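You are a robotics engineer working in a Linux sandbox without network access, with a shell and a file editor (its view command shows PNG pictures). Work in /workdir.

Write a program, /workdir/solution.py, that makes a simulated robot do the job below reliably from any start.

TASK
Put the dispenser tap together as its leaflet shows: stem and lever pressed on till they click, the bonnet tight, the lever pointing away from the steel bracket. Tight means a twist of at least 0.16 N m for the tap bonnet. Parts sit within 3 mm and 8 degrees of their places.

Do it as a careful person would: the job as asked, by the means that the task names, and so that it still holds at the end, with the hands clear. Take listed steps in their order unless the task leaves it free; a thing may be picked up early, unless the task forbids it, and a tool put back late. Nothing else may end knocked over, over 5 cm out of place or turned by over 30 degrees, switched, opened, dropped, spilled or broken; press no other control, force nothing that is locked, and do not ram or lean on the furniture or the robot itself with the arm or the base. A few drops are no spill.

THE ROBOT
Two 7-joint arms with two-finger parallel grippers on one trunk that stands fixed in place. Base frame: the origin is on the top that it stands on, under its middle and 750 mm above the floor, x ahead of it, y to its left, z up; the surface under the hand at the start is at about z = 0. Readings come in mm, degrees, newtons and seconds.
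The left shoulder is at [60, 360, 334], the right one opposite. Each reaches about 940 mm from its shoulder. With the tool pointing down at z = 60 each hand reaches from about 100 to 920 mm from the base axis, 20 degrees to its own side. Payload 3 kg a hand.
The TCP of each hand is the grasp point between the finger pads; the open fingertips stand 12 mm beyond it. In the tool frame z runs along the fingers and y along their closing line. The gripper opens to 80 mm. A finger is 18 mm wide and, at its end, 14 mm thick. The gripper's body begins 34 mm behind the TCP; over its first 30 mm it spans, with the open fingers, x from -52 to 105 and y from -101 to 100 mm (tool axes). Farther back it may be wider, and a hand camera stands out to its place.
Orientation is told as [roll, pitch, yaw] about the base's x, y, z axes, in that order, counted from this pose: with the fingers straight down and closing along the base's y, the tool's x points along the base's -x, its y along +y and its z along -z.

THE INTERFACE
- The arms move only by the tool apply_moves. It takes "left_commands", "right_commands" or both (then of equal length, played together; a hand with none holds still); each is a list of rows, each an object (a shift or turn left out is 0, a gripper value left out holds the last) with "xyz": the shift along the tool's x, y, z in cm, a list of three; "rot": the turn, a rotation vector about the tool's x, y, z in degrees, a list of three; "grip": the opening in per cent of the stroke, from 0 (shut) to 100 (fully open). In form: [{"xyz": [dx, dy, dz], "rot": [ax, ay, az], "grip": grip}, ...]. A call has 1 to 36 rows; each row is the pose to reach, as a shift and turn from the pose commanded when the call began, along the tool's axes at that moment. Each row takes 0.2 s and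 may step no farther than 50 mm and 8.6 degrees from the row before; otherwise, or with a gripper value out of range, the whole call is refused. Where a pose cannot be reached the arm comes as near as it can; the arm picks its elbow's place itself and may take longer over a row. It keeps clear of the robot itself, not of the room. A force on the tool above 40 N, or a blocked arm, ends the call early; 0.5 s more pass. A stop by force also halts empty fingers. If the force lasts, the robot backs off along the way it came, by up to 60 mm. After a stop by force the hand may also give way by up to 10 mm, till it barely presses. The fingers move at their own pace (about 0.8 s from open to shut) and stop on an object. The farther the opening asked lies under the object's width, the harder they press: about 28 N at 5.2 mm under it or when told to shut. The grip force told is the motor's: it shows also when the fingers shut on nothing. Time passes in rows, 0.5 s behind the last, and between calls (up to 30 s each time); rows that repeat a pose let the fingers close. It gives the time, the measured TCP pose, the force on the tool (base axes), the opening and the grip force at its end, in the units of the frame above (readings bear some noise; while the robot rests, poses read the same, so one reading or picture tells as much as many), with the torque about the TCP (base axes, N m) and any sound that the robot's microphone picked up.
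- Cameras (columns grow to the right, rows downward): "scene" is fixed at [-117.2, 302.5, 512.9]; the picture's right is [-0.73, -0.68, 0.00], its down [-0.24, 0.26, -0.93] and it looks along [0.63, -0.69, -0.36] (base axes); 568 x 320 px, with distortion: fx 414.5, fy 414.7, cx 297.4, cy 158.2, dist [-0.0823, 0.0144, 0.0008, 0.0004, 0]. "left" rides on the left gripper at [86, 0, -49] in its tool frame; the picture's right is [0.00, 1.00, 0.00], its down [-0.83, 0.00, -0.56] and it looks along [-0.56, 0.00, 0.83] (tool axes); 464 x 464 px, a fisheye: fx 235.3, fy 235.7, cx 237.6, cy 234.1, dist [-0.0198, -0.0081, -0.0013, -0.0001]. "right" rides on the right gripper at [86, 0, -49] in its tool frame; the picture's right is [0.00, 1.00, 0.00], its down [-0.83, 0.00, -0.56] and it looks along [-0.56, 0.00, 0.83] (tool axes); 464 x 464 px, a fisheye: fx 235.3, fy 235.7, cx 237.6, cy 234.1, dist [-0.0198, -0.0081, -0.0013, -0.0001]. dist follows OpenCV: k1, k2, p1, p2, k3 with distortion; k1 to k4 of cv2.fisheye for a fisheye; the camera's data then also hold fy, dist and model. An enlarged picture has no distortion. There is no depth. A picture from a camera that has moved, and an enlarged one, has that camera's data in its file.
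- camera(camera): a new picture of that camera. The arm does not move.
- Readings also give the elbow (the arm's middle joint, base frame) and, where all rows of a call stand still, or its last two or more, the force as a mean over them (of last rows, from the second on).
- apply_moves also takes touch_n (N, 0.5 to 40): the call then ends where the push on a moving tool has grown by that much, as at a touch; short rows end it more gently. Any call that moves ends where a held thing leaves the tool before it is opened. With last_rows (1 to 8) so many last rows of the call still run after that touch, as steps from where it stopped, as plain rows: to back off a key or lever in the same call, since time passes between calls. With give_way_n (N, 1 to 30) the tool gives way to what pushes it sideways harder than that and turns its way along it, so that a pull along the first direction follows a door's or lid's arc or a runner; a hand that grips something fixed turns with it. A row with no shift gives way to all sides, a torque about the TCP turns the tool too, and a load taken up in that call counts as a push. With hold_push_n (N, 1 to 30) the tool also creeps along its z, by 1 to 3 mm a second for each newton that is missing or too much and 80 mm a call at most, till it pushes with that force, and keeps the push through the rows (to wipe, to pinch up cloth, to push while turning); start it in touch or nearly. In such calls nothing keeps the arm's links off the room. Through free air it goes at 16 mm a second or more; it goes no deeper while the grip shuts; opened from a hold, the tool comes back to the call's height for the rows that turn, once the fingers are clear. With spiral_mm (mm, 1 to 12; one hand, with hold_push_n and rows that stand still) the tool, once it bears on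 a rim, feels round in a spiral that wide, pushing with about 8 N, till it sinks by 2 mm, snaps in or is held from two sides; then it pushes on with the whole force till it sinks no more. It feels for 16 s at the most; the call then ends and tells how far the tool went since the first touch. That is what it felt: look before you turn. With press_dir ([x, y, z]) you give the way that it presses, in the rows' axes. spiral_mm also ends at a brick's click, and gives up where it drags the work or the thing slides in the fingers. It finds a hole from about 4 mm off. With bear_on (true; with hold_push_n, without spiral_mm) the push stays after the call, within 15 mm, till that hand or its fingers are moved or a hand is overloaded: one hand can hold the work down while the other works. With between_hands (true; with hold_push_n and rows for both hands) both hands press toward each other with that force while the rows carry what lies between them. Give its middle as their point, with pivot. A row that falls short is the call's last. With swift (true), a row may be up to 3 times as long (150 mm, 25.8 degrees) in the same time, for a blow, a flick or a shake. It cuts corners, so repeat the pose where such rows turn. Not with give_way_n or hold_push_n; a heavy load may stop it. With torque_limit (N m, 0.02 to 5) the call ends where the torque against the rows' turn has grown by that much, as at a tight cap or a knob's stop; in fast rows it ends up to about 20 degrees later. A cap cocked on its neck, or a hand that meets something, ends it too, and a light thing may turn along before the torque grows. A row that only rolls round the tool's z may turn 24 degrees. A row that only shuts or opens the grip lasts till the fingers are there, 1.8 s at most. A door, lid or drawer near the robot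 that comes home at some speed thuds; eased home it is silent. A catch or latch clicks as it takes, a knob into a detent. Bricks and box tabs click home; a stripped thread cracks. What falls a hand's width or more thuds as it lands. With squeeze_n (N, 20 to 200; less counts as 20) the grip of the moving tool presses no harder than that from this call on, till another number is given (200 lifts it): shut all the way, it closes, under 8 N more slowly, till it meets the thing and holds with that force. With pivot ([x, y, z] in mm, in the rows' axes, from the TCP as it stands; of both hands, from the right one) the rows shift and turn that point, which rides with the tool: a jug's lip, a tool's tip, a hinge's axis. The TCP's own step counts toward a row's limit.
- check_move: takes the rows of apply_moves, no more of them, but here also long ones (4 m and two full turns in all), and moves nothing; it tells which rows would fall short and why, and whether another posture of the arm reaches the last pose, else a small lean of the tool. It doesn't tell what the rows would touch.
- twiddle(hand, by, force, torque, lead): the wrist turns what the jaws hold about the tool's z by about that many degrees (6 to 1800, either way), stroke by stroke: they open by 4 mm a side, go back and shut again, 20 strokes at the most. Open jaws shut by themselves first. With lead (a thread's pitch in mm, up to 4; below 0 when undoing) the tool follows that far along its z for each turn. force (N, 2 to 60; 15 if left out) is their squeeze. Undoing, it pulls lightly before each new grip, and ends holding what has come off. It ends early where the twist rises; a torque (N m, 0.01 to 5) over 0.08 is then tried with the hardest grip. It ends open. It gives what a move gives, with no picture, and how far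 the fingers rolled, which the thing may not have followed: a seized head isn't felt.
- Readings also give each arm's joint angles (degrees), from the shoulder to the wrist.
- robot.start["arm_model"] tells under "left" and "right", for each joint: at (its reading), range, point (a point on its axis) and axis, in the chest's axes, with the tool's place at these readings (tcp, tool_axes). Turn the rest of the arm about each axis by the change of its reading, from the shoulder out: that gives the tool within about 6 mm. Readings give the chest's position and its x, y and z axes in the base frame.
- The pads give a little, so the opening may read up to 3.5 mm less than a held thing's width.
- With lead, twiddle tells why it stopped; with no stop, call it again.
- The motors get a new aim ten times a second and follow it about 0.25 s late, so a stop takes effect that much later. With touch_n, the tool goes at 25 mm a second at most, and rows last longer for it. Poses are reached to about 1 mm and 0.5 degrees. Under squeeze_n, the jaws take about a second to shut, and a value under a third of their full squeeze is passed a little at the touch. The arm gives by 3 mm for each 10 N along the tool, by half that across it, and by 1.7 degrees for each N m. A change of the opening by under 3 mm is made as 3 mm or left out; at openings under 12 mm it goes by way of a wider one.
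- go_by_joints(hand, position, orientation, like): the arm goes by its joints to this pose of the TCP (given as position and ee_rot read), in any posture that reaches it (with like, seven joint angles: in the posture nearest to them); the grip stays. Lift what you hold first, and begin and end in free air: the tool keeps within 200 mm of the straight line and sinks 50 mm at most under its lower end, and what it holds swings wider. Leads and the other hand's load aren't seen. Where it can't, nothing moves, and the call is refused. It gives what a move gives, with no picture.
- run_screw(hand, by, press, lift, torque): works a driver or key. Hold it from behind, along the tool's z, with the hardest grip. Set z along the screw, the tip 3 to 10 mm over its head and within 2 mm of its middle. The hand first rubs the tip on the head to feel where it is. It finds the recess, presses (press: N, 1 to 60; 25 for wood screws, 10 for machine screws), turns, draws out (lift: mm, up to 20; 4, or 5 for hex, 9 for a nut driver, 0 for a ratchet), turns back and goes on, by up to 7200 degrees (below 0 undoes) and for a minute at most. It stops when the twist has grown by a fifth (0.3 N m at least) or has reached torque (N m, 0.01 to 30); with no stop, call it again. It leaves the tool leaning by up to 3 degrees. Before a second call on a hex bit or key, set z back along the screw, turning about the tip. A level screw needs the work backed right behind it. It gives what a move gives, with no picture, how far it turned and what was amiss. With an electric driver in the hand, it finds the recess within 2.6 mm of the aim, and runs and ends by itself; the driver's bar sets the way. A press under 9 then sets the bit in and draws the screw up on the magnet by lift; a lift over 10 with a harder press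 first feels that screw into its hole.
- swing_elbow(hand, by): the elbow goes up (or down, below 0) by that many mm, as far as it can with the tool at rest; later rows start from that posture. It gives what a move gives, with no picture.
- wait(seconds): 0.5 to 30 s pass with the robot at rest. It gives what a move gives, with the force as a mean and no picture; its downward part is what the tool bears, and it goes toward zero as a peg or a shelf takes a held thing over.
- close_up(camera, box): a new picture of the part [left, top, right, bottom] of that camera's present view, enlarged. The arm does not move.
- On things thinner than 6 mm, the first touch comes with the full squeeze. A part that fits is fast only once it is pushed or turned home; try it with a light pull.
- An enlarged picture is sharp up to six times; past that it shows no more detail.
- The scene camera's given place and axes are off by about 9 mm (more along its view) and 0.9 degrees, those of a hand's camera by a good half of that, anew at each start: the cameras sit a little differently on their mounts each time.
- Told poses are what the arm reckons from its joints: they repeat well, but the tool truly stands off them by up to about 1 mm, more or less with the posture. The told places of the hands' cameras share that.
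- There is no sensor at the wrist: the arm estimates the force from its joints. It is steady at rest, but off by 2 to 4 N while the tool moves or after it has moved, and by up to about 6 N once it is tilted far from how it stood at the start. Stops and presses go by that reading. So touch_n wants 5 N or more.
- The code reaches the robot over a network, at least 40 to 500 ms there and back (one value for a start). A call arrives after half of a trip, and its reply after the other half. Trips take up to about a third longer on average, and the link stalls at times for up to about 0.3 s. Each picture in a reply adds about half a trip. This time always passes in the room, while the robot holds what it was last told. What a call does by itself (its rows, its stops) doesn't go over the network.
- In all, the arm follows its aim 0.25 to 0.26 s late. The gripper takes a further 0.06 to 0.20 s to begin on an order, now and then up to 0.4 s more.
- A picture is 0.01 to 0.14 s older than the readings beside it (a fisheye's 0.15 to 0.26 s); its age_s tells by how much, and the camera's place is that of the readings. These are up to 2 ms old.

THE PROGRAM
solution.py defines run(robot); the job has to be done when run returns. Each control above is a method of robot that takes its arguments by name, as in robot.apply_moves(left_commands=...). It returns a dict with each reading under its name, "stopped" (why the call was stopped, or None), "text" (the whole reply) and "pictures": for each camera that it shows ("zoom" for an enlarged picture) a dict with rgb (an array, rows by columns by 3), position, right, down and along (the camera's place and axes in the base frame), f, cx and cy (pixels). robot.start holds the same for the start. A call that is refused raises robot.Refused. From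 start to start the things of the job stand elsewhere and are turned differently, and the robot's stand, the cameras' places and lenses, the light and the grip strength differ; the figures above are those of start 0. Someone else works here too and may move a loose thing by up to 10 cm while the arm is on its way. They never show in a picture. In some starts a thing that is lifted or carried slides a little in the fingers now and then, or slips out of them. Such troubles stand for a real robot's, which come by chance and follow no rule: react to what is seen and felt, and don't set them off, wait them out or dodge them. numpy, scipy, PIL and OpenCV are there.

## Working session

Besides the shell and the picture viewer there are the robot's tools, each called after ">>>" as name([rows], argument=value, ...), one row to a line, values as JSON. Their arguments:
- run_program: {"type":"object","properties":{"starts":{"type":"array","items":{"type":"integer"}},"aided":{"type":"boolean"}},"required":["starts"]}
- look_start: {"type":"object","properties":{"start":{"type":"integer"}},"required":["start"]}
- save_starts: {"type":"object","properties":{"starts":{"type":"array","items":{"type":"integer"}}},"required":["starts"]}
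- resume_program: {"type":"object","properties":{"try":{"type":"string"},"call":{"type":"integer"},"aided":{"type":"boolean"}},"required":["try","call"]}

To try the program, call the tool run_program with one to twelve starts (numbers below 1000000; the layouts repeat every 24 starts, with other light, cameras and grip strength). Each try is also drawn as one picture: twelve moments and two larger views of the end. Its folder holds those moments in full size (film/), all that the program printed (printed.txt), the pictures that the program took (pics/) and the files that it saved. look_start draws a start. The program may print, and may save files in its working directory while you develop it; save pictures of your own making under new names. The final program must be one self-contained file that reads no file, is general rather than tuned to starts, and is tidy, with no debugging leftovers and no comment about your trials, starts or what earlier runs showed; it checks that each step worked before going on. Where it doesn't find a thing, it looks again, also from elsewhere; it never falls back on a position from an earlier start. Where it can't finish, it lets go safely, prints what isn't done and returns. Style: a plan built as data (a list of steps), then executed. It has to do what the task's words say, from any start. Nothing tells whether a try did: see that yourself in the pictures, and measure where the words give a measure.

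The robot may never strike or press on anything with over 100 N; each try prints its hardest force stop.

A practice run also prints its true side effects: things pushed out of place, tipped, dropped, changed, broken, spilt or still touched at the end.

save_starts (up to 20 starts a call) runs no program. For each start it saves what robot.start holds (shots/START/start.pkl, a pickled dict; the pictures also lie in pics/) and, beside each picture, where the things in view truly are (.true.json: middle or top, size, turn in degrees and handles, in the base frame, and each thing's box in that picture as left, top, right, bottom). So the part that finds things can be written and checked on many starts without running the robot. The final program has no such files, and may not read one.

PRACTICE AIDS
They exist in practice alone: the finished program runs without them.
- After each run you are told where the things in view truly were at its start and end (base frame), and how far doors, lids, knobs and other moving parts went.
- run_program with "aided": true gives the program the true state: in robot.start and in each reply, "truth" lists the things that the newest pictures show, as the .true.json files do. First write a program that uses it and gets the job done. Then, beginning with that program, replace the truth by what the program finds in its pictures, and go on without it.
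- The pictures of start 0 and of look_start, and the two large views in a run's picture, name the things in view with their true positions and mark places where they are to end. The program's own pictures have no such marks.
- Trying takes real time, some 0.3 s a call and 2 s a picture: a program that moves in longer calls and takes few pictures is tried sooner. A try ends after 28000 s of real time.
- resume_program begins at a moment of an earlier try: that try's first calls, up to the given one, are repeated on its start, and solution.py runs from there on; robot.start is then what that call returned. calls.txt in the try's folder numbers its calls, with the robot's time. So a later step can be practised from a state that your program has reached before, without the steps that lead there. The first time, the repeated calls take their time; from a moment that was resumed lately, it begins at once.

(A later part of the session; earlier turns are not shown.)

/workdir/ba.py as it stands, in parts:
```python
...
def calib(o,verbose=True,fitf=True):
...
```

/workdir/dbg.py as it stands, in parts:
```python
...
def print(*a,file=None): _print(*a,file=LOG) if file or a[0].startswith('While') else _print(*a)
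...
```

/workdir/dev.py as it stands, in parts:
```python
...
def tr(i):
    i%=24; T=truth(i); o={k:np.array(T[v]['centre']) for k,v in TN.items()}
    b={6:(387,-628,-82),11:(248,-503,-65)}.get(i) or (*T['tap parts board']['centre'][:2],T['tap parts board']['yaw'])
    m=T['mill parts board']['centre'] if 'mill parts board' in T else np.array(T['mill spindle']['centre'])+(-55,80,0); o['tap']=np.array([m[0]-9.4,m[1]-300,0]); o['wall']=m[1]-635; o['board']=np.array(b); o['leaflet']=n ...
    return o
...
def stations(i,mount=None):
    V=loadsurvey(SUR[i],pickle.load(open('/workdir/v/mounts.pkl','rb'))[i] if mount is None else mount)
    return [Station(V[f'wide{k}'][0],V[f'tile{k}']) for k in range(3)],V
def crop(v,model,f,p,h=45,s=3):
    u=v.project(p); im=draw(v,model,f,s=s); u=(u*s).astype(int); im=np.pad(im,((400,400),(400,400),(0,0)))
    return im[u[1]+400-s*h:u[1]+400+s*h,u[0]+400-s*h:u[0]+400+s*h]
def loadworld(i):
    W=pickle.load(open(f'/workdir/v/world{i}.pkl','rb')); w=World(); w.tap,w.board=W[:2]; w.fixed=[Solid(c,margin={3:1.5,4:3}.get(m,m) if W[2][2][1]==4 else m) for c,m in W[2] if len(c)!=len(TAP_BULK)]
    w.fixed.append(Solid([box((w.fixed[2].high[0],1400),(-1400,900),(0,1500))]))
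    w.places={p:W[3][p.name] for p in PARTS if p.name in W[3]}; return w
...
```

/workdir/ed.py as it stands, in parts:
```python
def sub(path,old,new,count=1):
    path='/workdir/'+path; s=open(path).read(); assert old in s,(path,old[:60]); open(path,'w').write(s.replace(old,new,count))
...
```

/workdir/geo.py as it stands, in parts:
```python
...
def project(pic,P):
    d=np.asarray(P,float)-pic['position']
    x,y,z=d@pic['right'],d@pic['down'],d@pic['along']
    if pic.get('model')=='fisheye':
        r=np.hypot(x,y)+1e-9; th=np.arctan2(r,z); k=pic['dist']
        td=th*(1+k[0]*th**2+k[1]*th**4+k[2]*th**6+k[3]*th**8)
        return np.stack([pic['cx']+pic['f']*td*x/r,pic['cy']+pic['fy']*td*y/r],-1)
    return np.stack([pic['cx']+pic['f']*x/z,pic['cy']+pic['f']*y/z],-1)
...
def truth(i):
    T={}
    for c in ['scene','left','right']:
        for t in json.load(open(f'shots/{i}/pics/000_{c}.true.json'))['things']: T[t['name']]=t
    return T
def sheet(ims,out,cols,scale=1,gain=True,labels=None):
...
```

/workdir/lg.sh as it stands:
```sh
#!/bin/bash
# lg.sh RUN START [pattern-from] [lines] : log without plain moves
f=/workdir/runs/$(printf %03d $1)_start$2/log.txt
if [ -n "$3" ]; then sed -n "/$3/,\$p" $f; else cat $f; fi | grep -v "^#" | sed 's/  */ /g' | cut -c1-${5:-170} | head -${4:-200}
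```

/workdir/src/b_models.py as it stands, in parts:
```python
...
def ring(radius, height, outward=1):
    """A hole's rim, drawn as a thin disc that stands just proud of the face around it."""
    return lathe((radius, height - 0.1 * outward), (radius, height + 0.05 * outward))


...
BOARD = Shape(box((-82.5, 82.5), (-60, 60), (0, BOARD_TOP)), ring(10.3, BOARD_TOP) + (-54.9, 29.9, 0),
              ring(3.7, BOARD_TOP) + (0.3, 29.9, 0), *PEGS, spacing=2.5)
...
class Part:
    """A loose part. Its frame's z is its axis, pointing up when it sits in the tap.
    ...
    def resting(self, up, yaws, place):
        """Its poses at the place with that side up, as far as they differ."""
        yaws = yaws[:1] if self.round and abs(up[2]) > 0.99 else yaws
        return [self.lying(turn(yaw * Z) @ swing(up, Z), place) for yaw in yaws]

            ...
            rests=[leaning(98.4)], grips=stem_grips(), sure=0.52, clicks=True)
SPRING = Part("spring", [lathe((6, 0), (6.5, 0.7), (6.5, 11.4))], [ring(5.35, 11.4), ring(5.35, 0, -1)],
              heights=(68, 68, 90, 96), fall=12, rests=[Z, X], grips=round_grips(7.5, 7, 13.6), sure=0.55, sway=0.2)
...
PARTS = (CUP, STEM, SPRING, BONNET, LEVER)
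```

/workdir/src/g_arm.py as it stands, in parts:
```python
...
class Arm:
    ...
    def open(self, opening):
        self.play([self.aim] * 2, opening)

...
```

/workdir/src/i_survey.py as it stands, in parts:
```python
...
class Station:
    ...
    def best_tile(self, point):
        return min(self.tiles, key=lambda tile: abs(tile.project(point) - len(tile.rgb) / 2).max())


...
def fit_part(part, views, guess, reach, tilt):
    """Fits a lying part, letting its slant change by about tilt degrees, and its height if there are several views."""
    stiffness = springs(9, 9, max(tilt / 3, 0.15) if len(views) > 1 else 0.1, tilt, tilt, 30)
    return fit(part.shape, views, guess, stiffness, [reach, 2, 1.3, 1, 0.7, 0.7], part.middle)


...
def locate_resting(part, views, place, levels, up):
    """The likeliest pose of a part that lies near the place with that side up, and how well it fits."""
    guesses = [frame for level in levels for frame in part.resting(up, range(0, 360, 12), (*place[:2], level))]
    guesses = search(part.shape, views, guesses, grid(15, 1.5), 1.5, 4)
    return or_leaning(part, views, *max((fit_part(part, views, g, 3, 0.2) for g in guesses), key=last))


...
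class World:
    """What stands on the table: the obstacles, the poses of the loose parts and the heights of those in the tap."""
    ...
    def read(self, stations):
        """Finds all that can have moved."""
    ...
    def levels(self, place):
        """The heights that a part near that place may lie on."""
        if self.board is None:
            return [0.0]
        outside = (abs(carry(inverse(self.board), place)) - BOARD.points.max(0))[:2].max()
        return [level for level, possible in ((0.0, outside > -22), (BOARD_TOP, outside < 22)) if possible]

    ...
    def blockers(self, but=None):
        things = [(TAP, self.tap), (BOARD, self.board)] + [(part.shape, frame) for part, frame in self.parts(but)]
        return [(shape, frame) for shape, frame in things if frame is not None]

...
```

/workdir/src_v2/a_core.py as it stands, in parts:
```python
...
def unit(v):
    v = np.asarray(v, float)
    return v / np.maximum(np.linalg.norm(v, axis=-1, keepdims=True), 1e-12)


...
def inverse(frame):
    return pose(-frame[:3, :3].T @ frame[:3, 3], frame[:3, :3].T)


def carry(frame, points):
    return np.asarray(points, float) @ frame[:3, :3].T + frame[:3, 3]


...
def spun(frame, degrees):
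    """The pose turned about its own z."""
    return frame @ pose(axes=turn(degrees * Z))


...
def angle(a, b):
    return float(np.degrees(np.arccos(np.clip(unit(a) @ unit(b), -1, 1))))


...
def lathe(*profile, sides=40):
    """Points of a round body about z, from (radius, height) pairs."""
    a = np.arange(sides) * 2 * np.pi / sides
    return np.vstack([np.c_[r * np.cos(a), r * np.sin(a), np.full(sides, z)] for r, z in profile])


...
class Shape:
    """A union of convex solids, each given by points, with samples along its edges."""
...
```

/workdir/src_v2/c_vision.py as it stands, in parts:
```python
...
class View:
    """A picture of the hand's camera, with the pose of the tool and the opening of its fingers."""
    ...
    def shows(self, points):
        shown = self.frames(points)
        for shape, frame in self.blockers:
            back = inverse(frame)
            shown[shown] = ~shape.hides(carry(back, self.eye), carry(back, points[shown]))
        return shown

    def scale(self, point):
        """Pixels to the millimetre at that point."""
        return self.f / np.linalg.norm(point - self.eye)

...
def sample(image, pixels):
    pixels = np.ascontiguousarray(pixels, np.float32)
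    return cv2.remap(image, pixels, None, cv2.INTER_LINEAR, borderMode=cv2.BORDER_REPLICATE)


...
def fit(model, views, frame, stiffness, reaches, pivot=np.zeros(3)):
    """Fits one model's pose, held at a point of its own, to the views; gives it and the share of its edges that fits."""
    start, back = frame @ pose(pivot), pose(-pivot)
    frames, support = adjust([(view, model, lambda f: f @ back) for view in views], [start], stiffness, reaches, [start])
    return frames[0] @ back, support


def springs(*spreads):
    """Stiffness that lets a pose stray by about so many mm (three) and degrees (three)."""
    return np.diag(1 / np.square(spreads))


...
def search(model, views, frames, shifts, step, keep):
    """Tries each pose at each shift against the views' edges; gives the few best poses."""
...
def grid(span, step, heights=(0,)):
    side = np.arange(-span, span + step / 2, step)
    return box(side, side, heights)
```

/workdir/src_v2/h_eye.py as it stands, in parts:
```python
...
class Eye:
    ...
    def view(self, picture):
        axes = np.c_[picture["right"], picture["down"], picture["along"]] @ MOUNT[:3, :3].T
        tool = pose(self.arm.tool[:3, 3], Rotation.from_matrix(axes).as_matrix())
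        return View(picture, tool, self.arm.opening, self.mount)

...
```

View /workdir/v/m1.png

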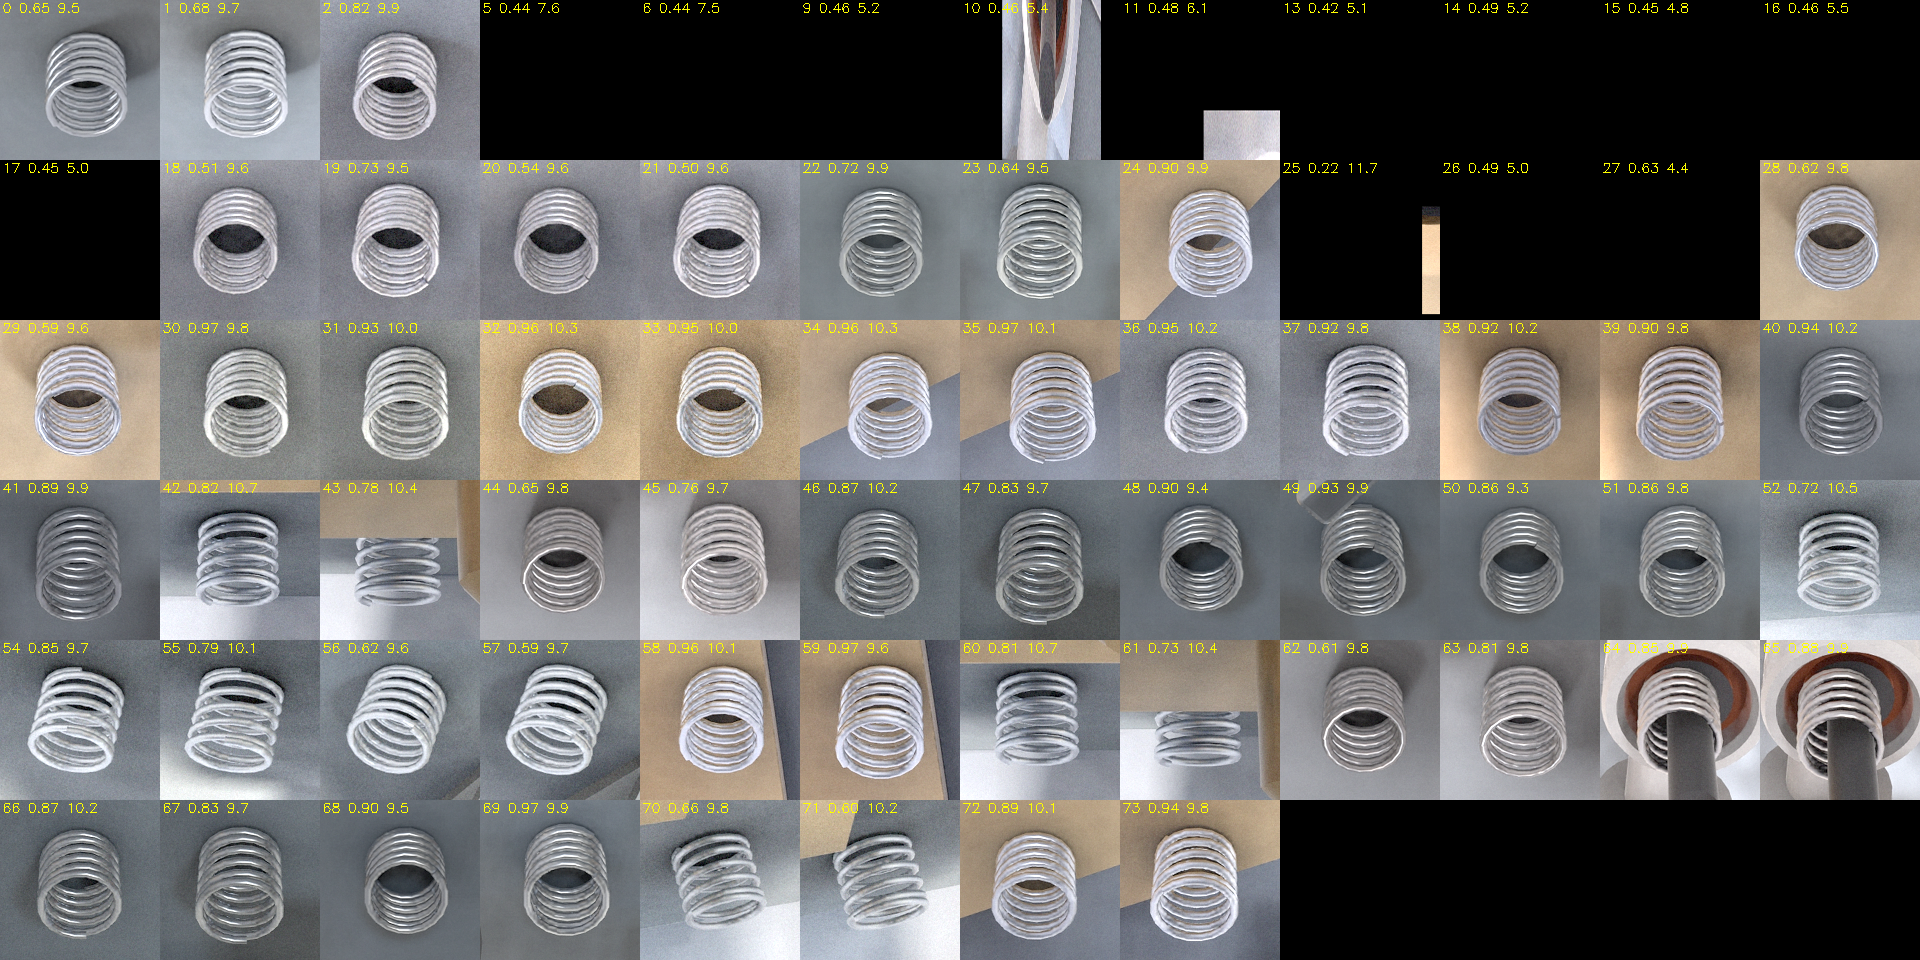

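```bash
cd /workdir && python3 -c "
from geo import *
print(truth(0)['tap spring'])" ; cat > t21.py <<'EOF'
from dev import *
rows=pickle.load(open('v/springs.pkl','rb'))
L=[r for r in rows if r[1].startswith('look')]
ims=[]
for k in (42,60,52,55,54,71,23,35):
    f,l,t=L[k]
    o=pickle.load(open(f,'rb')); v=View(o['pic'],o['tool'],o['op'],inverse(o['tool'])@o['camera'])
    c=np.array(t[0]); u=v.project(c); s=v.scale(c); h=int(11*s)
    im=np.pad(v.rgb,((200,200),(200,200),(0,0))); u=(u+200).astype(int)
    im=im[max(u[1]-h,0):u[1]+h,max(u[0]-h,0):u[0]+h].astype(np.float32)
    im=(255*np.clip(im/np.percentile(im,99.5),0,1)).astype(np.uint8)
    im=cv2.resize(im,(460,460),interpolation=cv2.INTER_CUBIC)
    ims.append(im); print(k,f,t,unit(c-v.eye))
sheet(ims,'v/m1.png',4,scale=1,gain=False)
EOF
python3 t21.py
```

```text
{'name': 'tap spring', 'centre': [496.0, -467.0, 6.0], 'size': [14.0, 14.0, 12.0], 'yaw': 37.0, 'tilt': 0, 'foot_top_z': [0.0, 12.0], 'box': [248, 239, 256, 249]}
42 runs/028_start61/o015.pkl ([300.0, -515.0, 6.0], 0) [-0.02 -0.92 -0.39]
60 runs/034_start61/o017.pkl ([300.0, -515.0, 6.0], 0) [-0.01 -0.93 -0.36]
52 runs/028_start70/o016.pkl ([420.0, -616.0, 6.0], 0) [-0.12 -0.86 -0.5 ]
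55 runs/028_start70/o019.pkl ([496.0, -570.0, 6.0], 0) [ 0.91 -0.17 -0.38]
54 runs/028_start70/o018.pkl ([496.0, -570.0, 6.0], 0) [ 0.84 -0.19 -0.51]
71 runs/034_start70/o019.pkl ([420.0, -616.0, 6.0], 0) [ 0.21 -0.93 -0.29]
23 runs/024_start3/o022.pkl ([455.0, -338.0, 6.0], 0) [ 0.67 -0.21 -0.71]
35 runs/025_start5/o013.pkl ([404.0, -395.0, 20.0], 0) [ 0.59 -0.33 -0.74]
```

View /workdir/v/m1.png

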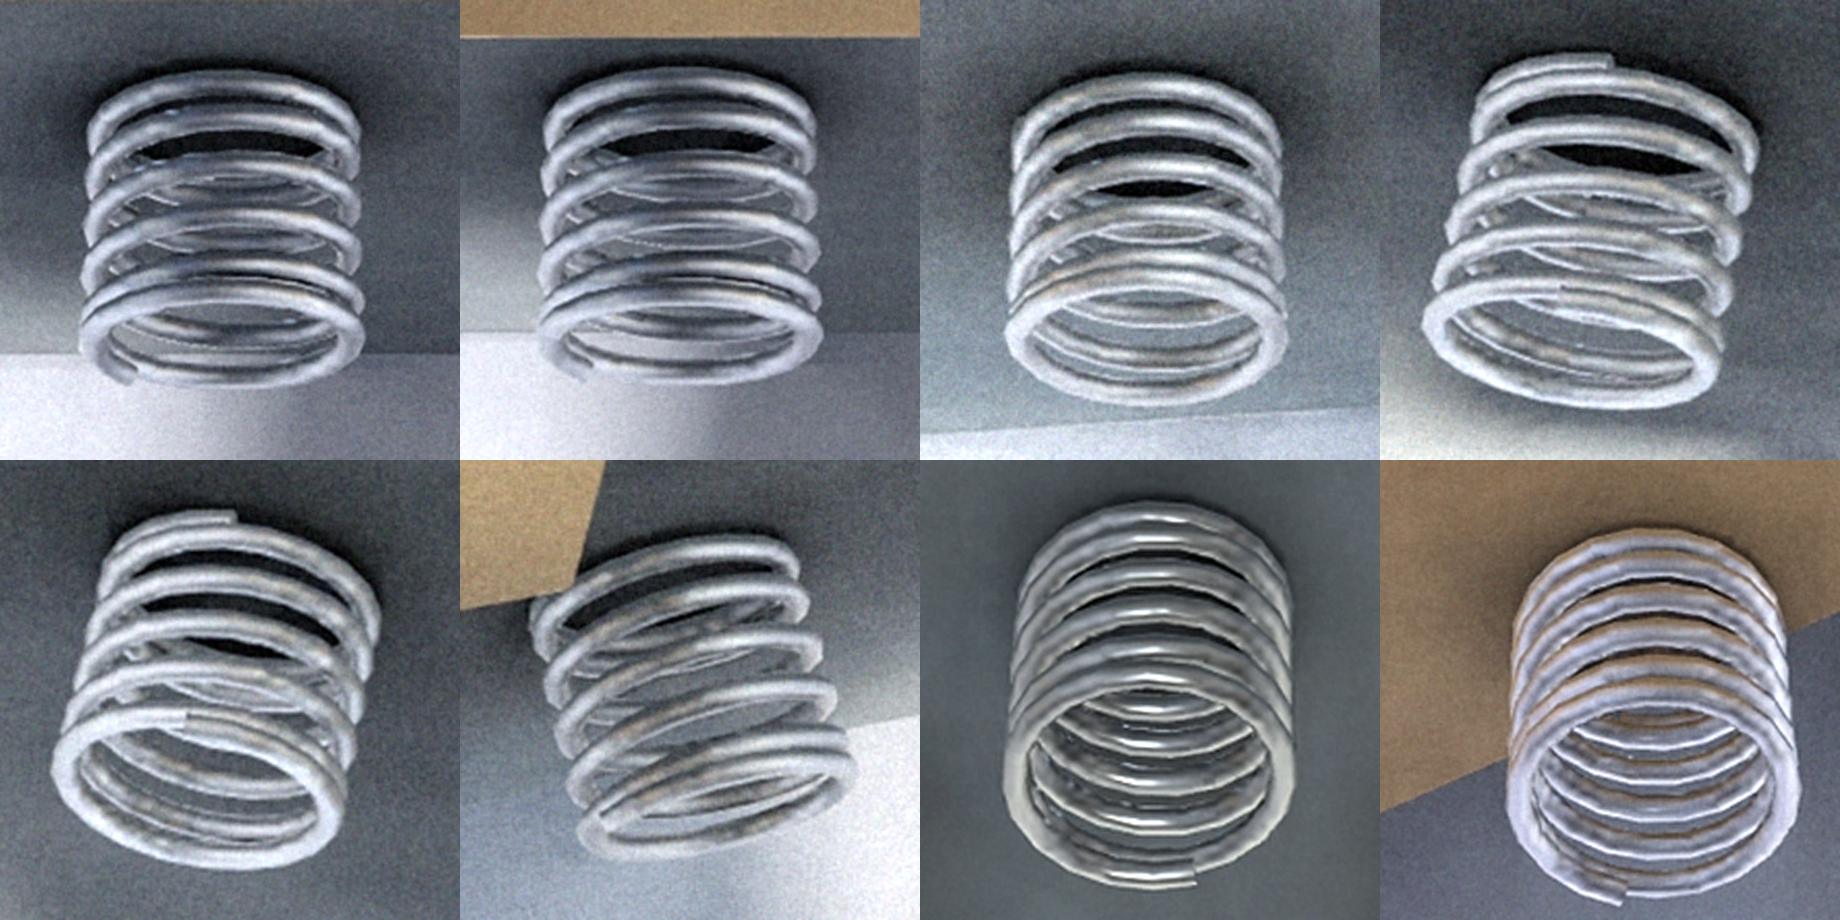

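```bash
cd /workdir && cat > t22.py <<'EOF'
from dev import *
import time
C=pickle.load(open('v/calib.pkl','rb')); out={}
for i in map(int,sys.argv[1:]):
    S,V=stations(i,C[i][0]); T=tr(i); w=loadworld(i); w.places.pop(SPRING,None)
    p=T['spring']*(1,1,0)+(3,-3,0)
    views=[s.best_tile(p) for s in S]
    for v in views: v.blockers[1:]=w.blockers()
    pickle.dump(([dict(pic=v.picture,tool=v.tool,op=v.opening,mount=C[i][0]) for v in views],T['spring']),open(f'v/sp{i}.pkl','wb'))
    r=[]
    for up in SPRING.rests:
        guesses=[f for l in w.levels(p) for f in SPRING.resting(up,range(0,360,12),(*p[:2],l))]
        guesses=search(SPRING.shape,views,guesses,grid(15,1.5),1.5,4)
        f,s=max((fit_part(SPRING,views,g,3,0.2) for g in guesses),key=last)
        r.append('%.2f err %.1f'%(s,np.linalg.norm(carry(f,SPRING.middle)-T['spring'])))
    print(i,r,[round(v.scale(p),1) for v in views],flush=True)
EOF
(python3 t22.py 0 1 2 3 4 5 6 7 8 9 10 11 > v/a.txt &  python3 t22.py 12 13 14 15 16 17 18 19 20 21 22 23 > v/b.txt; wait); cat v/a.txt v/b.txt; ./lg.sh 34 70 "SURVEY|spring" 30 200
```

```text
0 ['0.66 err 0.5', '0.64 err 1.5'] [np.float64(1.3), np.float64(1.4), np.float64(1.6)]
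1 ['0.66 err 0.9', '0.65 err 0.9'] [np.float64(1.5), np.float64(1.5), np.float64(1.6)]
2 ['0.61 err 1.4', '0.63 err 0.6'] [np.float64(1.3), np.float64(1.5), np.float64(1.4)]
3 ['0.67 err 0.6', '0.65 err 0.5'] [np.float64(1.5), np.float64(1.5), np.float64(1.6)]
4 ['0.73 err 1.4', '0.76 err 1.0'] [np.float64(1.5), np.float64(1.6), np.float64(1.6)]
5 ['0.65 err 2.3', '0.72 err 2.6'] [np.float64(1.4), np.float64(1.5), np.float64(1.6)]
6 ['0.69 err 1.4', '0.60 err 0.7'] [np.float64(1.3), np.float64(1.5), np.float64(1.5)]
7 ['0.62 err 2.6', '0.56 err 3.1'] [np.float64(1.4), np.float64(1.4), np.float64(1.6)]
8 ['0.65 err 1.5', '0.55 err 1.0'] [np.float64(1.3), np.float64(1.3), np.float64(1.6)]
9 ['0.72 err 0.9', '0.66 err 1.6'] [np.float64(1.3), np.float64(1.5), np.float64(1.4)]
10 ['0.60 err 2.7', '0.64 err 2.2'] [np.float64(1.6), np.float64(1.7), np.float64(1.6)]
11 ['0.67 err 0.9', '0.51 err 4.8'] [np.float64(1.2), np.float64(1.3), np.float64(1.2)]
12 ['0.64 err 3.2', '0.61 err 4.2'] [np.float64(1.6), np.float64(1.6), np.float64(1.4)]
13 ['0.67 err 2.7', '0.67 err 2.4'] [np.float64(1.3), np.float64(1.5), np.float64(1.5)]
14 ['0.70 err 1.0', '0.61 err 0.6'] [np.float64(1.6), np.float64(1.6), np.float64(1.4)]
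15 ['0.60 err 1.7', '0.60 err 1.5'] [np.float64(1.5), np.float64(1.4), np.float64(1.5)]
16 ['0.65 err 2.3', '0.73 err 1.9'] [np.float64(1.3), np.float64(1.4), np.float64(1.6)]
17 ['0.62 err 1.3', '0.70 err 1.3'] [np.float64(1.4), np.float64(1.4), np.float64(1.6)]
18 ['0.64 err 2.4', '0.68 err 2.1'] [np.float64(1.5), np.float64(1.4), np.float64(1.6)]
19 ['0.69 err 1.1', '0.62 err 1.9'] [np.float64(1.3), np.float64(1.5), np.float64(1.5)]
20 ['0.66 err 1.7', '0.66 err 1.7'] [np.float64(1.5), np.float64(1.5), np.float64(1.6)]
21 ['0.65 err 1.8', '0.65 err 2.0'] [np.float64(1.5), np.float64(1.4), np.float64(1.5)]
22 ['0.61 err 1.2', '0.57 err 5.5'] [np.float64(1.1), np.float64(1.3), np.float64(1.4)]
23 ['0.61 err 1.0', '0.63 err 0.7'] [np.float64(1.5), np.float64(1.5), np.float64(1.6)]
```

```bash
cd /workdir && cat > coil.py <<'EOF'
from dev import *
class Coil:
    def __init__(s,R=5.9,w=0.6,p0=1.2,H=12,hand=1,z0=0,N=6):
        t=np.arange(0.0125,N,0.025); s.w=w
        z=np.interp(t,[0,1,N-1,N],[z0+w,z0+w+p0,z0+H-w-p0,z0+H-w]); a=hand*2*np.pi*t
        s.c=np.c_[R*np.cos(a),R*np.sin(a),z]; s.t=unit(np.gradient(s.c,axis=0)); s.l=2*np.pi*R*0.025
    def seen(s,view,frame):
        eye=carry(inverse(frame),view.eye); d=s.c-eye; n=unit(np.cross(s.t,d))
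        P=np.vstack([s.c+s.w*n,s.c-s.w*n]); T=np.vstack([s.t,s.t])
        r=np.linalg.norm(P-eye,axis=1); u=(P-eye)/r[:,None]; along=u@d.T
        miss=(d**2).sum(1)-along**2
        hid=((miss<(s.w*1.15)**2)&(along<r[:,None]-1.0)).any(1)
        k=np.flatnonzero(~hid); k=k[view.shows(carry(frame,P[k]))]
        return P[k],T[k],np.full(len(k),s.l)
rows=pickle.load(open('v/springs.pkl','rb'))
L=[r for r in rows if r[1].startswith('look')]
def load(k,L=L):
    f,l,t=L[k]; o=pickle.load(open(f,'rb')); v=View(o['pic'],o['tool'],o['op'],inverse(o['tool'])@o['camera'])
    if o['board'] is not None: v.blockers.append((BOARD,o['board']))
    return v,np.array(t[0]),o
def cfit(m,v,f0,st=springs(9,9,0.1,0.2,0.2,30)):
    return max((fit(m,[v],spun(f0,a),st,[0.6,0.4,0.3,0.3]) for a in range(0,360,45)),key=last)
EOF
cat > t23.py <<'EOF'
from coil import *
D=[]
for k in (42,60,52,55,54,23,35,70,71,58):
    v,c,o=load(k); f,s=locate_resting(SPRING,[v],c*(1,1,0),[c[2]-6],Z); D.append((v,f)); print(k,'%.2f'%s,carry(f,SPRING.middle)-c)
for hand in (1,-1):
    m=Coil(hand=hand); print(hand,[round(cfit(m,v,f)[1],2) for v,f in D])
m=Coil(); ims=[]
for v,f in D[:8]:
    g,s=cfit(m,v,f); ims.append(crop(v,m,g,carry(g,6*Z),110,2))
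sheet(ims,'v/m1.png',4,gain=False)
EOF
python3 t23.py
```

```text
42 0.82 [-0.4  -0.1  -0.26]
60 0.76 [-0.55  0.24 -0.26]
52 0.95 [-0.37 -0.84 -0.25]
55 0.74 [ 1.2  -0.92 -0.25]
54 0.83 [ 0.21 -0.61 -0.25]
23 0.89 [-0.13 -0.   -0.25]
35 0.98 [ 1.85  1.   -0.25]
70 0.79 [-0.29 -0.58 -0.26]
71 0.73 [ 0.2  -1.35 -0.25]
58 0.96 [ 0.36  0.22 -0.25]
1 [np.float64(0.91), np.float64(0.91), np.float64(0.93), np.float64(0.86), np.float64(0.89), np.float64(0.97), np.float64(0.99), np.float64(0.86), np.float64(0.87), np.float64(0.98)]
-1 [np.float64(0.9), np.float64(0.88), np.float64(0.92), np.float64(0.84), np.float64(0.87), np.float64(0.97), np.float64(0.98), np.float64(0.84), np.float64(0.85), np.float64(0.98)]
```

View /workdir/v/m1.png

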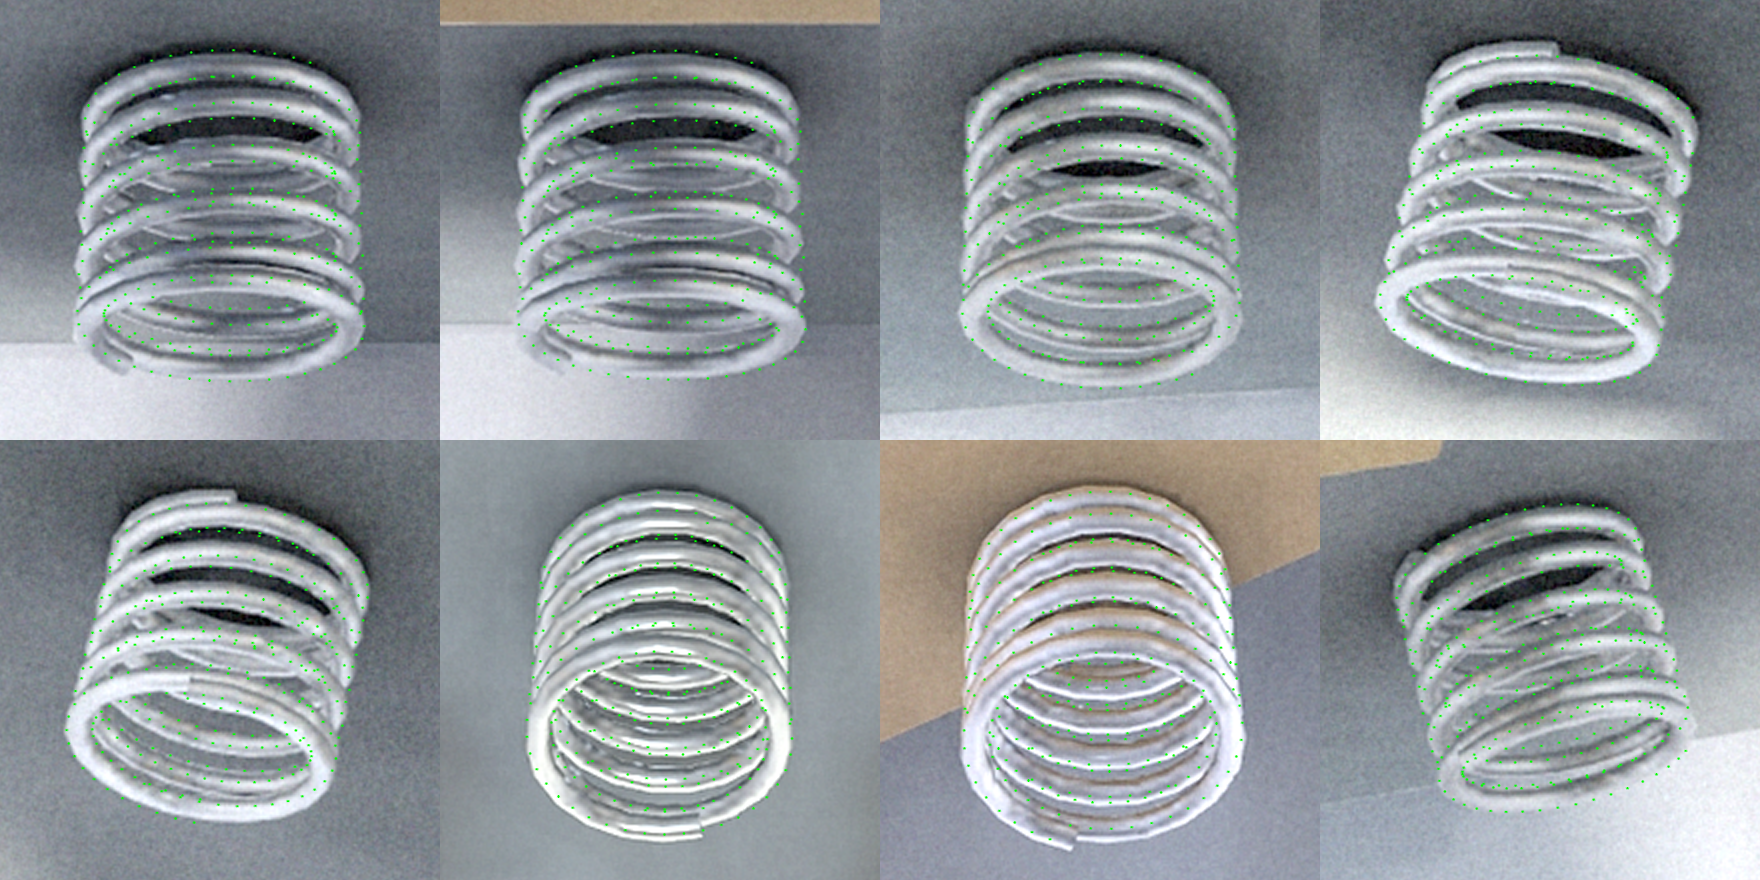

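```bash
cd /workdir && cat > t23.py <<'EOF'
from coil import *
import copy
ks=(0,2,18,22,24,28,32,40,42,44,46,48,52,54,55,56,57,60,62,63,66,70,71,72)
for hs in eval(sys.argv[1]):
    P=copy.copy(SPRING); P.shape=Shape(*SPRING.shape.clouds,*[lathe((6.4,h-0.1),(6.55,h),(6.4,h+0.1)) for h in hs],spacing=0.8); P.sure=0
    R=[]
    for k in ks:
        v,c,o=load(k); r=[locate_resting(P,[v],c*(1,1,0),[c[2]-6],up) for up in P.rests]
        R.append((r[0][1],r[1][1],np.linalg.norm((carry(r[0][0],P.middle)-c)[:2])))
    R=np.array(R); print(hs); print(R.T); print('margin',np.sort(R[:,0]-R[:,1])[:6],flush=True)
EOF
(python3 t23.py "[(),(4,8)]" > v/a.txt &  python3 t23.py "[(3,5.7,8.4),(2.5,4.6,6.7,8.8)]" > v/b.txt; wait); cat v/a.txt v/b.txt
```

```text
()
[[0.86 0.96 1.   0.94 0.93 0.84 0.95 0.94 0.82 0.75 0.86 0.87 0.95 0.83 0.74 0.95 0.86 0.76 0.65 0.82 0.86 0.79 0.73 0.87]
 [0.61 0.76 0.7  0.79 0.7  0.7  0.71 0.81 0.66 0.71 0.72 0.7  0.68 0.6  0.61 0.72 0.67 0.62 0.71 0.78 0.71 0.69 0.58 0.77]
 [1.25 1.23 0.66 0.24 1.56 0.95 0.04 0.09 0.41 0.41 0.67 0.5  0.92 0.64 1.51 0.51 0.4  0.61 0.52 0.42 0.51 0.65 1.36 1.2 ]]
margin [-0.06  0.03  0.04  0.1   0.11  0.13]
(4, 8)
[[0.76 0.91 0.91 0.92 0.94 0.8  0.95 0.83 0.81 0.79 0.88 0.85 0.92 0.77 0.76 0.92 0.83 0.78 0.74 0.74 0.87 0.8  0.75 0.86]
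 [0.69 0.7  0.63 0.75 0.71 0.65 0.63 0.73 0.63 0.69 0.7  0.67 0.7  0.63 0.66 0.67 0.65 0.6  0.69 0.69 0.72 0.64 0.57 0.73]
 [0.82 1.24 0.66 0.22 1.55 1.   0.05 0.5  0.39 0.47 0.6  0.92 0.93 0.74 1.51 0.51 0.41 0.76 0.64 0.44 0.48 0.73 0.96 1.19]]
margin [0.05 0.05 0.08 0.1  0.1  0.1 ]
(3, 5.7, 8.4)
[[0.76 0.88 0.98 0.86 0.93 0.73 0.94 0.9  0.82 0.78 0.8  0.89 0.93 0.81 0.8  0.94 0.83 0.81 0.76 0.85 0.86 0.8  0.77 0.87]
 [0.68 0.72 0.62 0.75 0.7  0.64 0.68 0.77 0.64 0.64 0.71 0.62 0.71 0.61 0.64 0.69 0.64 0.61 0.7  0.77 0.73 0.62 0.59 0.71]
 [0.88 1.3  0.68 0.17 1.55 1.22 0.05 0.15 0.38 0.46 0.86 0.54 0.83 0.61 1.04 0.5  0.4  0.85 0.56 0.43 0.48 0.52 1.08 1.24]]
margin [0.06 0.08 0.08 0.09 0.1  0.11]
(2.5, 4.6, 6.7, 8.8)
[[0.8  0.93 0.97 0.88 0.92 0.8  0.95 0.8  0.82 0.77 0.77 0.87 0.85 0.83 0.77 0.72 0.81 0.69 0.77 0.86 0.85 0.81 0.75 0.89]
 [0.69 0.72 0.65 0.73 0.69 0.67 0.66 0.79 0.63 0.68 0.7  0.61 0.71 0.63 0.66 0.66 0.65 0.61 0.69 0.75 0.71 0.62 0.57 0.71]
 [0.9  1.16 0.68 0.33 1.54 1.17 0.05 0.53 0.47 0.77 0.93 0.49 0.84 0.58 1.11 0.81 0.4  1.72 0.94 0.84 0.48 0.78 0.62 1.17]]
margin [0.01 0.06 0.07 0.08 0.08 0.09]
```

```bash
cd /workdir && cat > t23.py <<'EOF'
from coil import *
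import copy
K=float(sys.argv[2])
def edge_strength(self, pixels, normals, offsets):
        tangents = normals @ np.array([[0.0, 1], [-1, 0]])
        line = pixels[:, None] + offsets[:, None] * normals[:, None]
        gx, gy = (sum(sample(slope, line + k * tangents[:, None]) for k in (-2.5, 0, 2.5)) / 3
                  for slope in self.slopes)
        across, lengthwise = (np.linalg.norm(gx * d[:, :1, None] + gy * d[:, 1:, None], axis=-1)/self.grain
                              for d in (normals, tangents))
        return np.maximum(across - lengthwise - K*np.maximum(lengthwise-1,0), 0)
View.edge_strength=edge_strength
ks=(0,2,18,22,24,28,32,40,42,44,46,48,52,54,55,56,57,60,62,63,66,70,71,72)
for hs in eval(sys.argv[1]):
    P=copy.copy(SPRING); P.shape=Shape(*SPRING.shape.clouds,*[lathe((6.4,h-0.1),(6.55,h),(6.4,h+0.1)) for h in hs],spacing=0.8); P.sure=0
    R=[]
    for k in ks:
        v,c,o=load(k); r=[locate_resting(P,[v],c*(1,1,0),[c[2]-6],up) for up in P.rests]
        R.append((r[0][1],r[1][1],np.linalg.norm((carry(r[0][0],P.middle)-c)[:2])))
    R=np.array(R); print(hs,K); print(R.T); print('margin',np.sort(R[:,0]-R[:,1])[:6],flush=True)
EOF
(python3 t23.py "[(),(3,5.7,8.4)]" 2 > v/a.txt &  python3 t23.py "[(),(3,5.7,8.4)]" 4 > v/b.txt; wait); cat v/a.txt v/b.txt
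```

```text
() 2.0
[[0.84 0.96 0.97 0.91 0.95 0.84 0.94 0.92 0.8  0.73 0.85 0.85 0.92 0.81 0.62 0.92 0.85 0.71 0.62 0.81 0.84 0.7  0.64 0.88]
 [0.56 0.68 0.65 0.69 0.67 0.59 0.65 0.74 0.55 0.65 0.68 0.61 0.64 0.55 0.55 0.7  0.61 0.5  0.65 0.69 0.64 0.54 0.49 0.69]
 [1.24 1.22 0.66 0.24 1.54 0.93 0.04 0.08 0.39 0.4  0.63 0.52 0.92 0.61 1.39 0.53 0.41 0.58 0.53 0.42 0.47 0.65 1.37 1.19]]
margin [-0.03  0.07  0.08  0.12  0.15  0.16]
(3, 5.7, 8.4) 2.0
[[0.76 0.86 0.94 0.87 0.9  0.69 0.92 0.89 0.76 0.81 0.77 0.85 0.91 0.78 0.73 0.88 0.79 0.77 0.78 0.83 0.83 0.72 0.71 0.84]
 [0.62 0.66 0.54 0.68 0.62 0.55 0.6  0.67 0.54 0.6  0.62 0.54 0.63 0.57 0.56 0.64 0.57 0.51 0.65 0.71 0.63 0.54 0.49 0.65]
 [0.79 1.31 0.67 0.2  1.53 1.14 0.04 0.12 0.37 0.43 0.89 0.52 0.82 0.62 1.05 0.48 0.39 0.81 0.57 0.41 0.5  0.54 1.06 1.23]]
margin [0.12 0.13 0.14 0.14 0.15 0.17]
() 4.0
[[0.83 0.94 0.95 0.9  0.92 0.81 0.9  0.91 0.73 0.72 0.83 0.83 0.89 0.76 0.68 0.88 0.82 0.66 0.64 0.79 0.87 0.69 0.56 0.87]
 [0.59 0.6  0.55 0.64 0.64 0.59 0.59 0.7  0.51 0.59 0.65 0.55 0.59 0.54 0.52 0.64 0.57 0.44 0.61 0.67 0.64 0.47 0.43 0.63]
 [1.24 1.22 0.65 0.24 1.55 0.95 0.05 0.09 0.39 0.39 0.61 0.53 0.91 0.63 1.23 0.52 0.4  0.6  0.51 0.4  0.46 0.64 1.16 1.2 ]]
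margin [0.03 0.12 0.13 0.13 0.15 0.18]
(3, 5.7, 8.4) 4.0
[[0.71 0.86 0.9  0.83 0.86 0.69 0.88 0.87 0.74 0.77 0.81 0.76 0.87 0.74 0.71 0.81 0.72 0.68 0.74 0.82 0.82 0.7  0.67 0.79]
 [0.59 0.62 0.5  0.62 0.59 0.54 0.56 0.61 0.48 0.58 0.62 0.48 0.58 0.52 0.5  0.62 0.55 0.43 0.61 0.65 0.58 0.48 0.42 0.6 ]
 [0.96 1.28 0.67 0.21 1.52 1.43 0.05 0.13 0.37 0.41 0.77 0.51 0.82 0.63 1.08 0.48 0.42 0.64 0.55 0.4  0.46 0.48 1.04 1.24]]
margin [0.12 0.13 0.16 0.17 0.17 0.19]
```

```bash
cd /workdir && cat t13.py f13.py ed.py; python3 - <<'EOF'
from ed import *
sub(C,'''axis=-1)
                              for d in (normals, tangents))
        return np.maximum(across - lengthwise, 0) / self.grain''','''axis=-1) / self.grain
                              for d in (normals, tangents))
        return np.maximum(across - lengthwise - 2 * np.maximum(lengthwise - 1, 0), 0)''')
sub(B,'''SPRING = Part("spring", [lathe((6, 0), (6.5, 0.7), (6.5, 11.4))], [ring(5.35, 11.4), ring(5.35, 0, -1)],''',
'''COILS = [lathe((6.4, z - 0.1), (6.55, z), (6.4, z + 0.1)) for z in (3, 5.7, 8.4)]
SPRING = Part("spring", [lathe((6, 0), (6.5, 0.7), (6.5, 11.4))], [ring(5.35, 11.4), ring(5.35, 0, -1), *COILS],''')
EOF
cat > t3.py <<'EOF'
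from dev import *
import time,dev
C=pickle.load(open('v/calib.pkl','rb')); ims=[]; SUP={}
_lr=locate_resting
def lr(part,*a):
    r=_lr(part,*a); SUP.setdefault(part,[]).append(round(float(r[1]),2)); return r
dev.locate_resting=lr
for i in map(int,sys.argv[1:]):
    S,V=stations(i,C[i][0]); T=tr(i); t=time.time(); SUP.clear()
    w=World(); w.tap=C[i][1]; w.read(S)
    print(i,round(time.time()-t),[(int(np.linalg.norm(carry(w.places[p],p.middle)-T[p.name])),round(angle(w.places[p][:3,2],Z)),*SUP[p]) if p in w.places else None for p in PARTS],w.board is not None,flush=True)
    pickle.dump((w.tap,w.board,[(s.shape.clouds,s.margin) for s in w.fixed],{p.name:f for p,f in w.places.items()}),open(f'v/nworld{i}.pkl','wb'))
EOF
(python3 t3.py 0 1 2 3 4 5 6 7 8 9 10 11 > v/a.txt &  python3 t3.py 12 13 14 15 16 17 18 19 20 21 22 23 > v/b.txt; wait); cat v/a.txt v/b.txt
```

```text
from dev import *
import re,sys
name=sys.argv[1]; part={p.name:p for p in PARTS}[name]; ims=[]
for f in sorted(glob.glob('runs/02[3-9]_start*/log.txt')+glob.glob('runs/0[3-9]?_start*/log.txt')):
    run,st=int(f[5:8]),int(f.split('start')[1].split('/')[0]); local=None
    if len(sys.argv)>2 and '%d:%d'%(run,st) not in sys.argv[2:] and str(run) not in sys.argv[2:]: continue
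    for l in open(f):
        m=re.match(r'\s+o(\d+) held '+name+r' .* sup (\S+) .*TRUE (\[.*\]) tilt (\S+)',l)
        if not m: continue
        n=int(m.group(1)); w,v,o=loadmoment(run,st,n); _,guess,point,gt,width,lifted=o['extra']
        v.blockers+=w.blockers(part)
        if lifted and local is not None: guess=v.tool@local
        fr,s=fit_held(part,v,guess,Grip(point,gt,width),lifted)
        if s<=part.sure-0.25: fr=guess
        local=inverse(v.tool)@fr
        T=np.array(eval(m.group(3))); tt=float(m.group(4)) if m.group(4)!='None' else np.nan
        err=lambda f:'%s %+5.1f'%(np.array2string((carry(f,part.middle)-T)@v.tool[:3,:3],formatter={'float':'{:+4.1f}'.format}),angle(f[:3,2],Z)-tt)
        print(run,'%2d o%-2d'%(st,n),'L' if lifted else ' ','p%4d'%pitch_of(Grip(point,gt,width)),'guess',err(guess),'fit',err(fr),'sup %.2f (%s)'%(s,m.group(2)))
        u=v.project(carry(guess,point)).astype(int)
        im=np.pad(draw(v,part.shape,fr),((200,200),(200,200),(0,0)))[u[1]+200-110:u[1]+200+190,u[0]+200-75:u[0]+200+75].copy()
        cv2.putText(im,'%d %d %d'%(run,st,n),(2,14),0,0.5,(255,255,0),1); ims.append(im)
ims=ims[:32]; ims+=[0*ims[0]]*(-len(ims)%8)
Image.fromarray(np.vstack([np.hstack(ims[i:i+8]) for i in range(0,len(ims),8)])).save('v/m1.png')
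import sys,re
n=0
for l in sys.stdin:
    v=[float(x) for x in re.findall(r'[+-]\d+\.\d',l)]; n+=1
    if len(v)<8 or max(map(abs,v[4:7]))>1.6 or abs(v[7])>2.5 or max(map(abs,v[:3]))>2.5 or abs(v[3])>3: print(l.rstrip())
print(n,'in all')
def sub(path,old,new,count=1):
    path='/workdir/'+path; s=open(path).read(); assert old in s,(path,old[:60]); open(path,'w').write(s.replace(old,new,count))
def cut(path,start,end,new):
    path='/workdir/'+path; s=open(path).read(); a=s.index(start); b=s.index(end,a) if end else len(s); open(path,'w').write(s[:a]+new+s[b:])
A,B,C,D,E,G,H,I,J,K,L=['src/%s.py'%n for n in 'a_core b_models c_vision d_kinematics e_collision g_arm h_eye i_survey j_plan k_hand l_job'.split()]
0 18 [(0, 0, 0.75), (0, 98, 0.5, 0.16, 0.27, 0.5), (2, 178, 0.52, 0.52, 0.45), (0, 0, 0.22, 0.95), (0, 22, 0.73)] True
1 5 [(0, 0, 0.77), (112, 88, 0.46, 0.66), (0, 0, 0.57), (0, 0, 0.84), (1, 29, 0.62)] True
2 18 [(1, 0, 0.62, 0.62, 0.31, 0.47), (1, 98, 0.56), (1, 0, 0.52, 0.52, 0.34), (1, 0, 0.22, 0.78), (0, 22, 0.67)] True
3 55 [(0, 0, 0.72), (0, 98, 0.45, 0.19, 0.45), (0, 0, 0.54, 0.54, 0.46), (0, 0, 0.89), (1, 5, 0.59, 0.59, 0.3, 0.32, 0.45)] True
4 4 [(0, 0, 0.88), (0, 98, 0.55), (0, 0, 0.59), (0, 0, 0.89), (0, 22, 0.63)] True
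5 12 [(0, 0, 0.76), (1, 98, 0.53), (10, 171, 0.43, 0.43, 0.42), (1, 0, 0.85), (1, 22, 0.73)] True
6 16 [(0, 0, 0.81), (0, 98, 0.47, 0.47), (2, 176, 0.42, 0.42, 0.41), (0, 0, 0.88), (0, 22, 0.64)] True
7 15 [(1, 0, 0.75), (1, 98, 0.27, 0.43, 0.27, 0.27, 0.43), (1, 0, 0.55), (1, 0, 0.84), (1, 22, 0.61)] True
8 21 [(0, 0, 0.68), (103, 87, 0.52, 0.53), (145, 61, 0.35, 0.21, 0.49, 0.35, 0.33, 0.21, 0.35), (0, 0, 0.91), (0, 22, 0.67)] True
9 43 [(0, 0, 0.82), (0, 98, 0.49, 0.25, 0.49), (0, 0, 0.58), (0, 0, 0.91), (1, 46, 0.25, 0.25, 0.21, 0.29, 0.25)] True
10 17 [(2, 0, 0.82), (3, 98, 0.41, 0.26, 0.41), (1, 0, 0.49, 0.49, 0.34), (1, 0, 0.88), (2, 22, 0.64)] True
11 28 [(1, 0, 0.73), (2, 98, 0.51, 0.23, 0.3, 0.24, 0.51), (1, 0, 0.2, 0.42, 0.2, 0.16, 0.42, 0.3), (1, 0, 0.65), (2, 22, 0.64)] True
12 19 [(2, 0, 0.72), (2, 98, 0.47, 0.23, 0.21, 0.47), (1, 7, 0.55), (2, 34, 0.38, 0.21, 0.15, 0.38, 0.34, 0.42), (1, 2, 0.63)] True
13 10 [(0, 0, 0.82), (1, 98, 0.43, 0.27, 0.23, 0.43), (2, 0, 0.58), (2, 0, 0.75), (1, 22, 0.65)] True
14 16 [(1, 0, 0.85), (0, 98, 0.28, 0.46, 0.23, 0.28, 0.46), (1, 0, 0.64), (0, 0, 0.22, 0.86), (1, 22, 0.71)] True
15 19 [(1, 0, 0.87), (1, 98, 0.52, 0.28, 0.16, 0.52), (2, 176, 0.48, 0.48, 0.41), (1, 0, 0.22, 0.93), (0, 22, 0.72)] True
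16 13 [(0, 0, 0.81), (0, 98, 0.56), (2, 177, 0.54, 0.54, 0.53), (1, 0, 0.2, 0.82), (1, 22, 0.73)] True
17 14 [(0, 0, 0.78), (0, 98, 0.3, 0.58), (1, 0, 0.53, 0.53, 0.46), (1, 0, 0.82), (0, 4, 0.64)] True
18 6 [(1, 0, 0.77), (1, 98, 0.26, 0.55), (1, 0, 0.57), (1, 0, 0.94), (1, 3, 0.69)] True
19 17 [(0, 0, 0.76), (0, 98, 0.49, 0.49), (0, 0, 0.44, 0.16, 0.44, 0.35), (0, 0, 0.26, 0.93), (0, 22, 0.71)] True
20 19 [(1, 0, 0.66), (0, 98, 0.44, 0.28, 0.17, 0.33, 0.44), (1, 175, 0.47, 0.47, 0.39), (0, 0, 0.84), (0, 22, 0.64)] True
21 12 [(1, 0, 0.74), (2, 98, 0.54), (1, 0, 0.49, 0.49, 0.46), (1, 0, 0.21, 0.9), (0, 22, 0.74)] True
22 11 [(0, 0, 0.74), (1, 98, 0.54), None, (1, 0, 0.9), (1, 22, 0.61)] True
23 24 [(0, 0, 0.87), (0, 98, 0.27, 0.51, 0.32, 0.2, 0.27, 0.51), (11, 167, 0.5, 0.5, 0.39), (0, 0, 0.87), (0, 22, 0.68)] True
```

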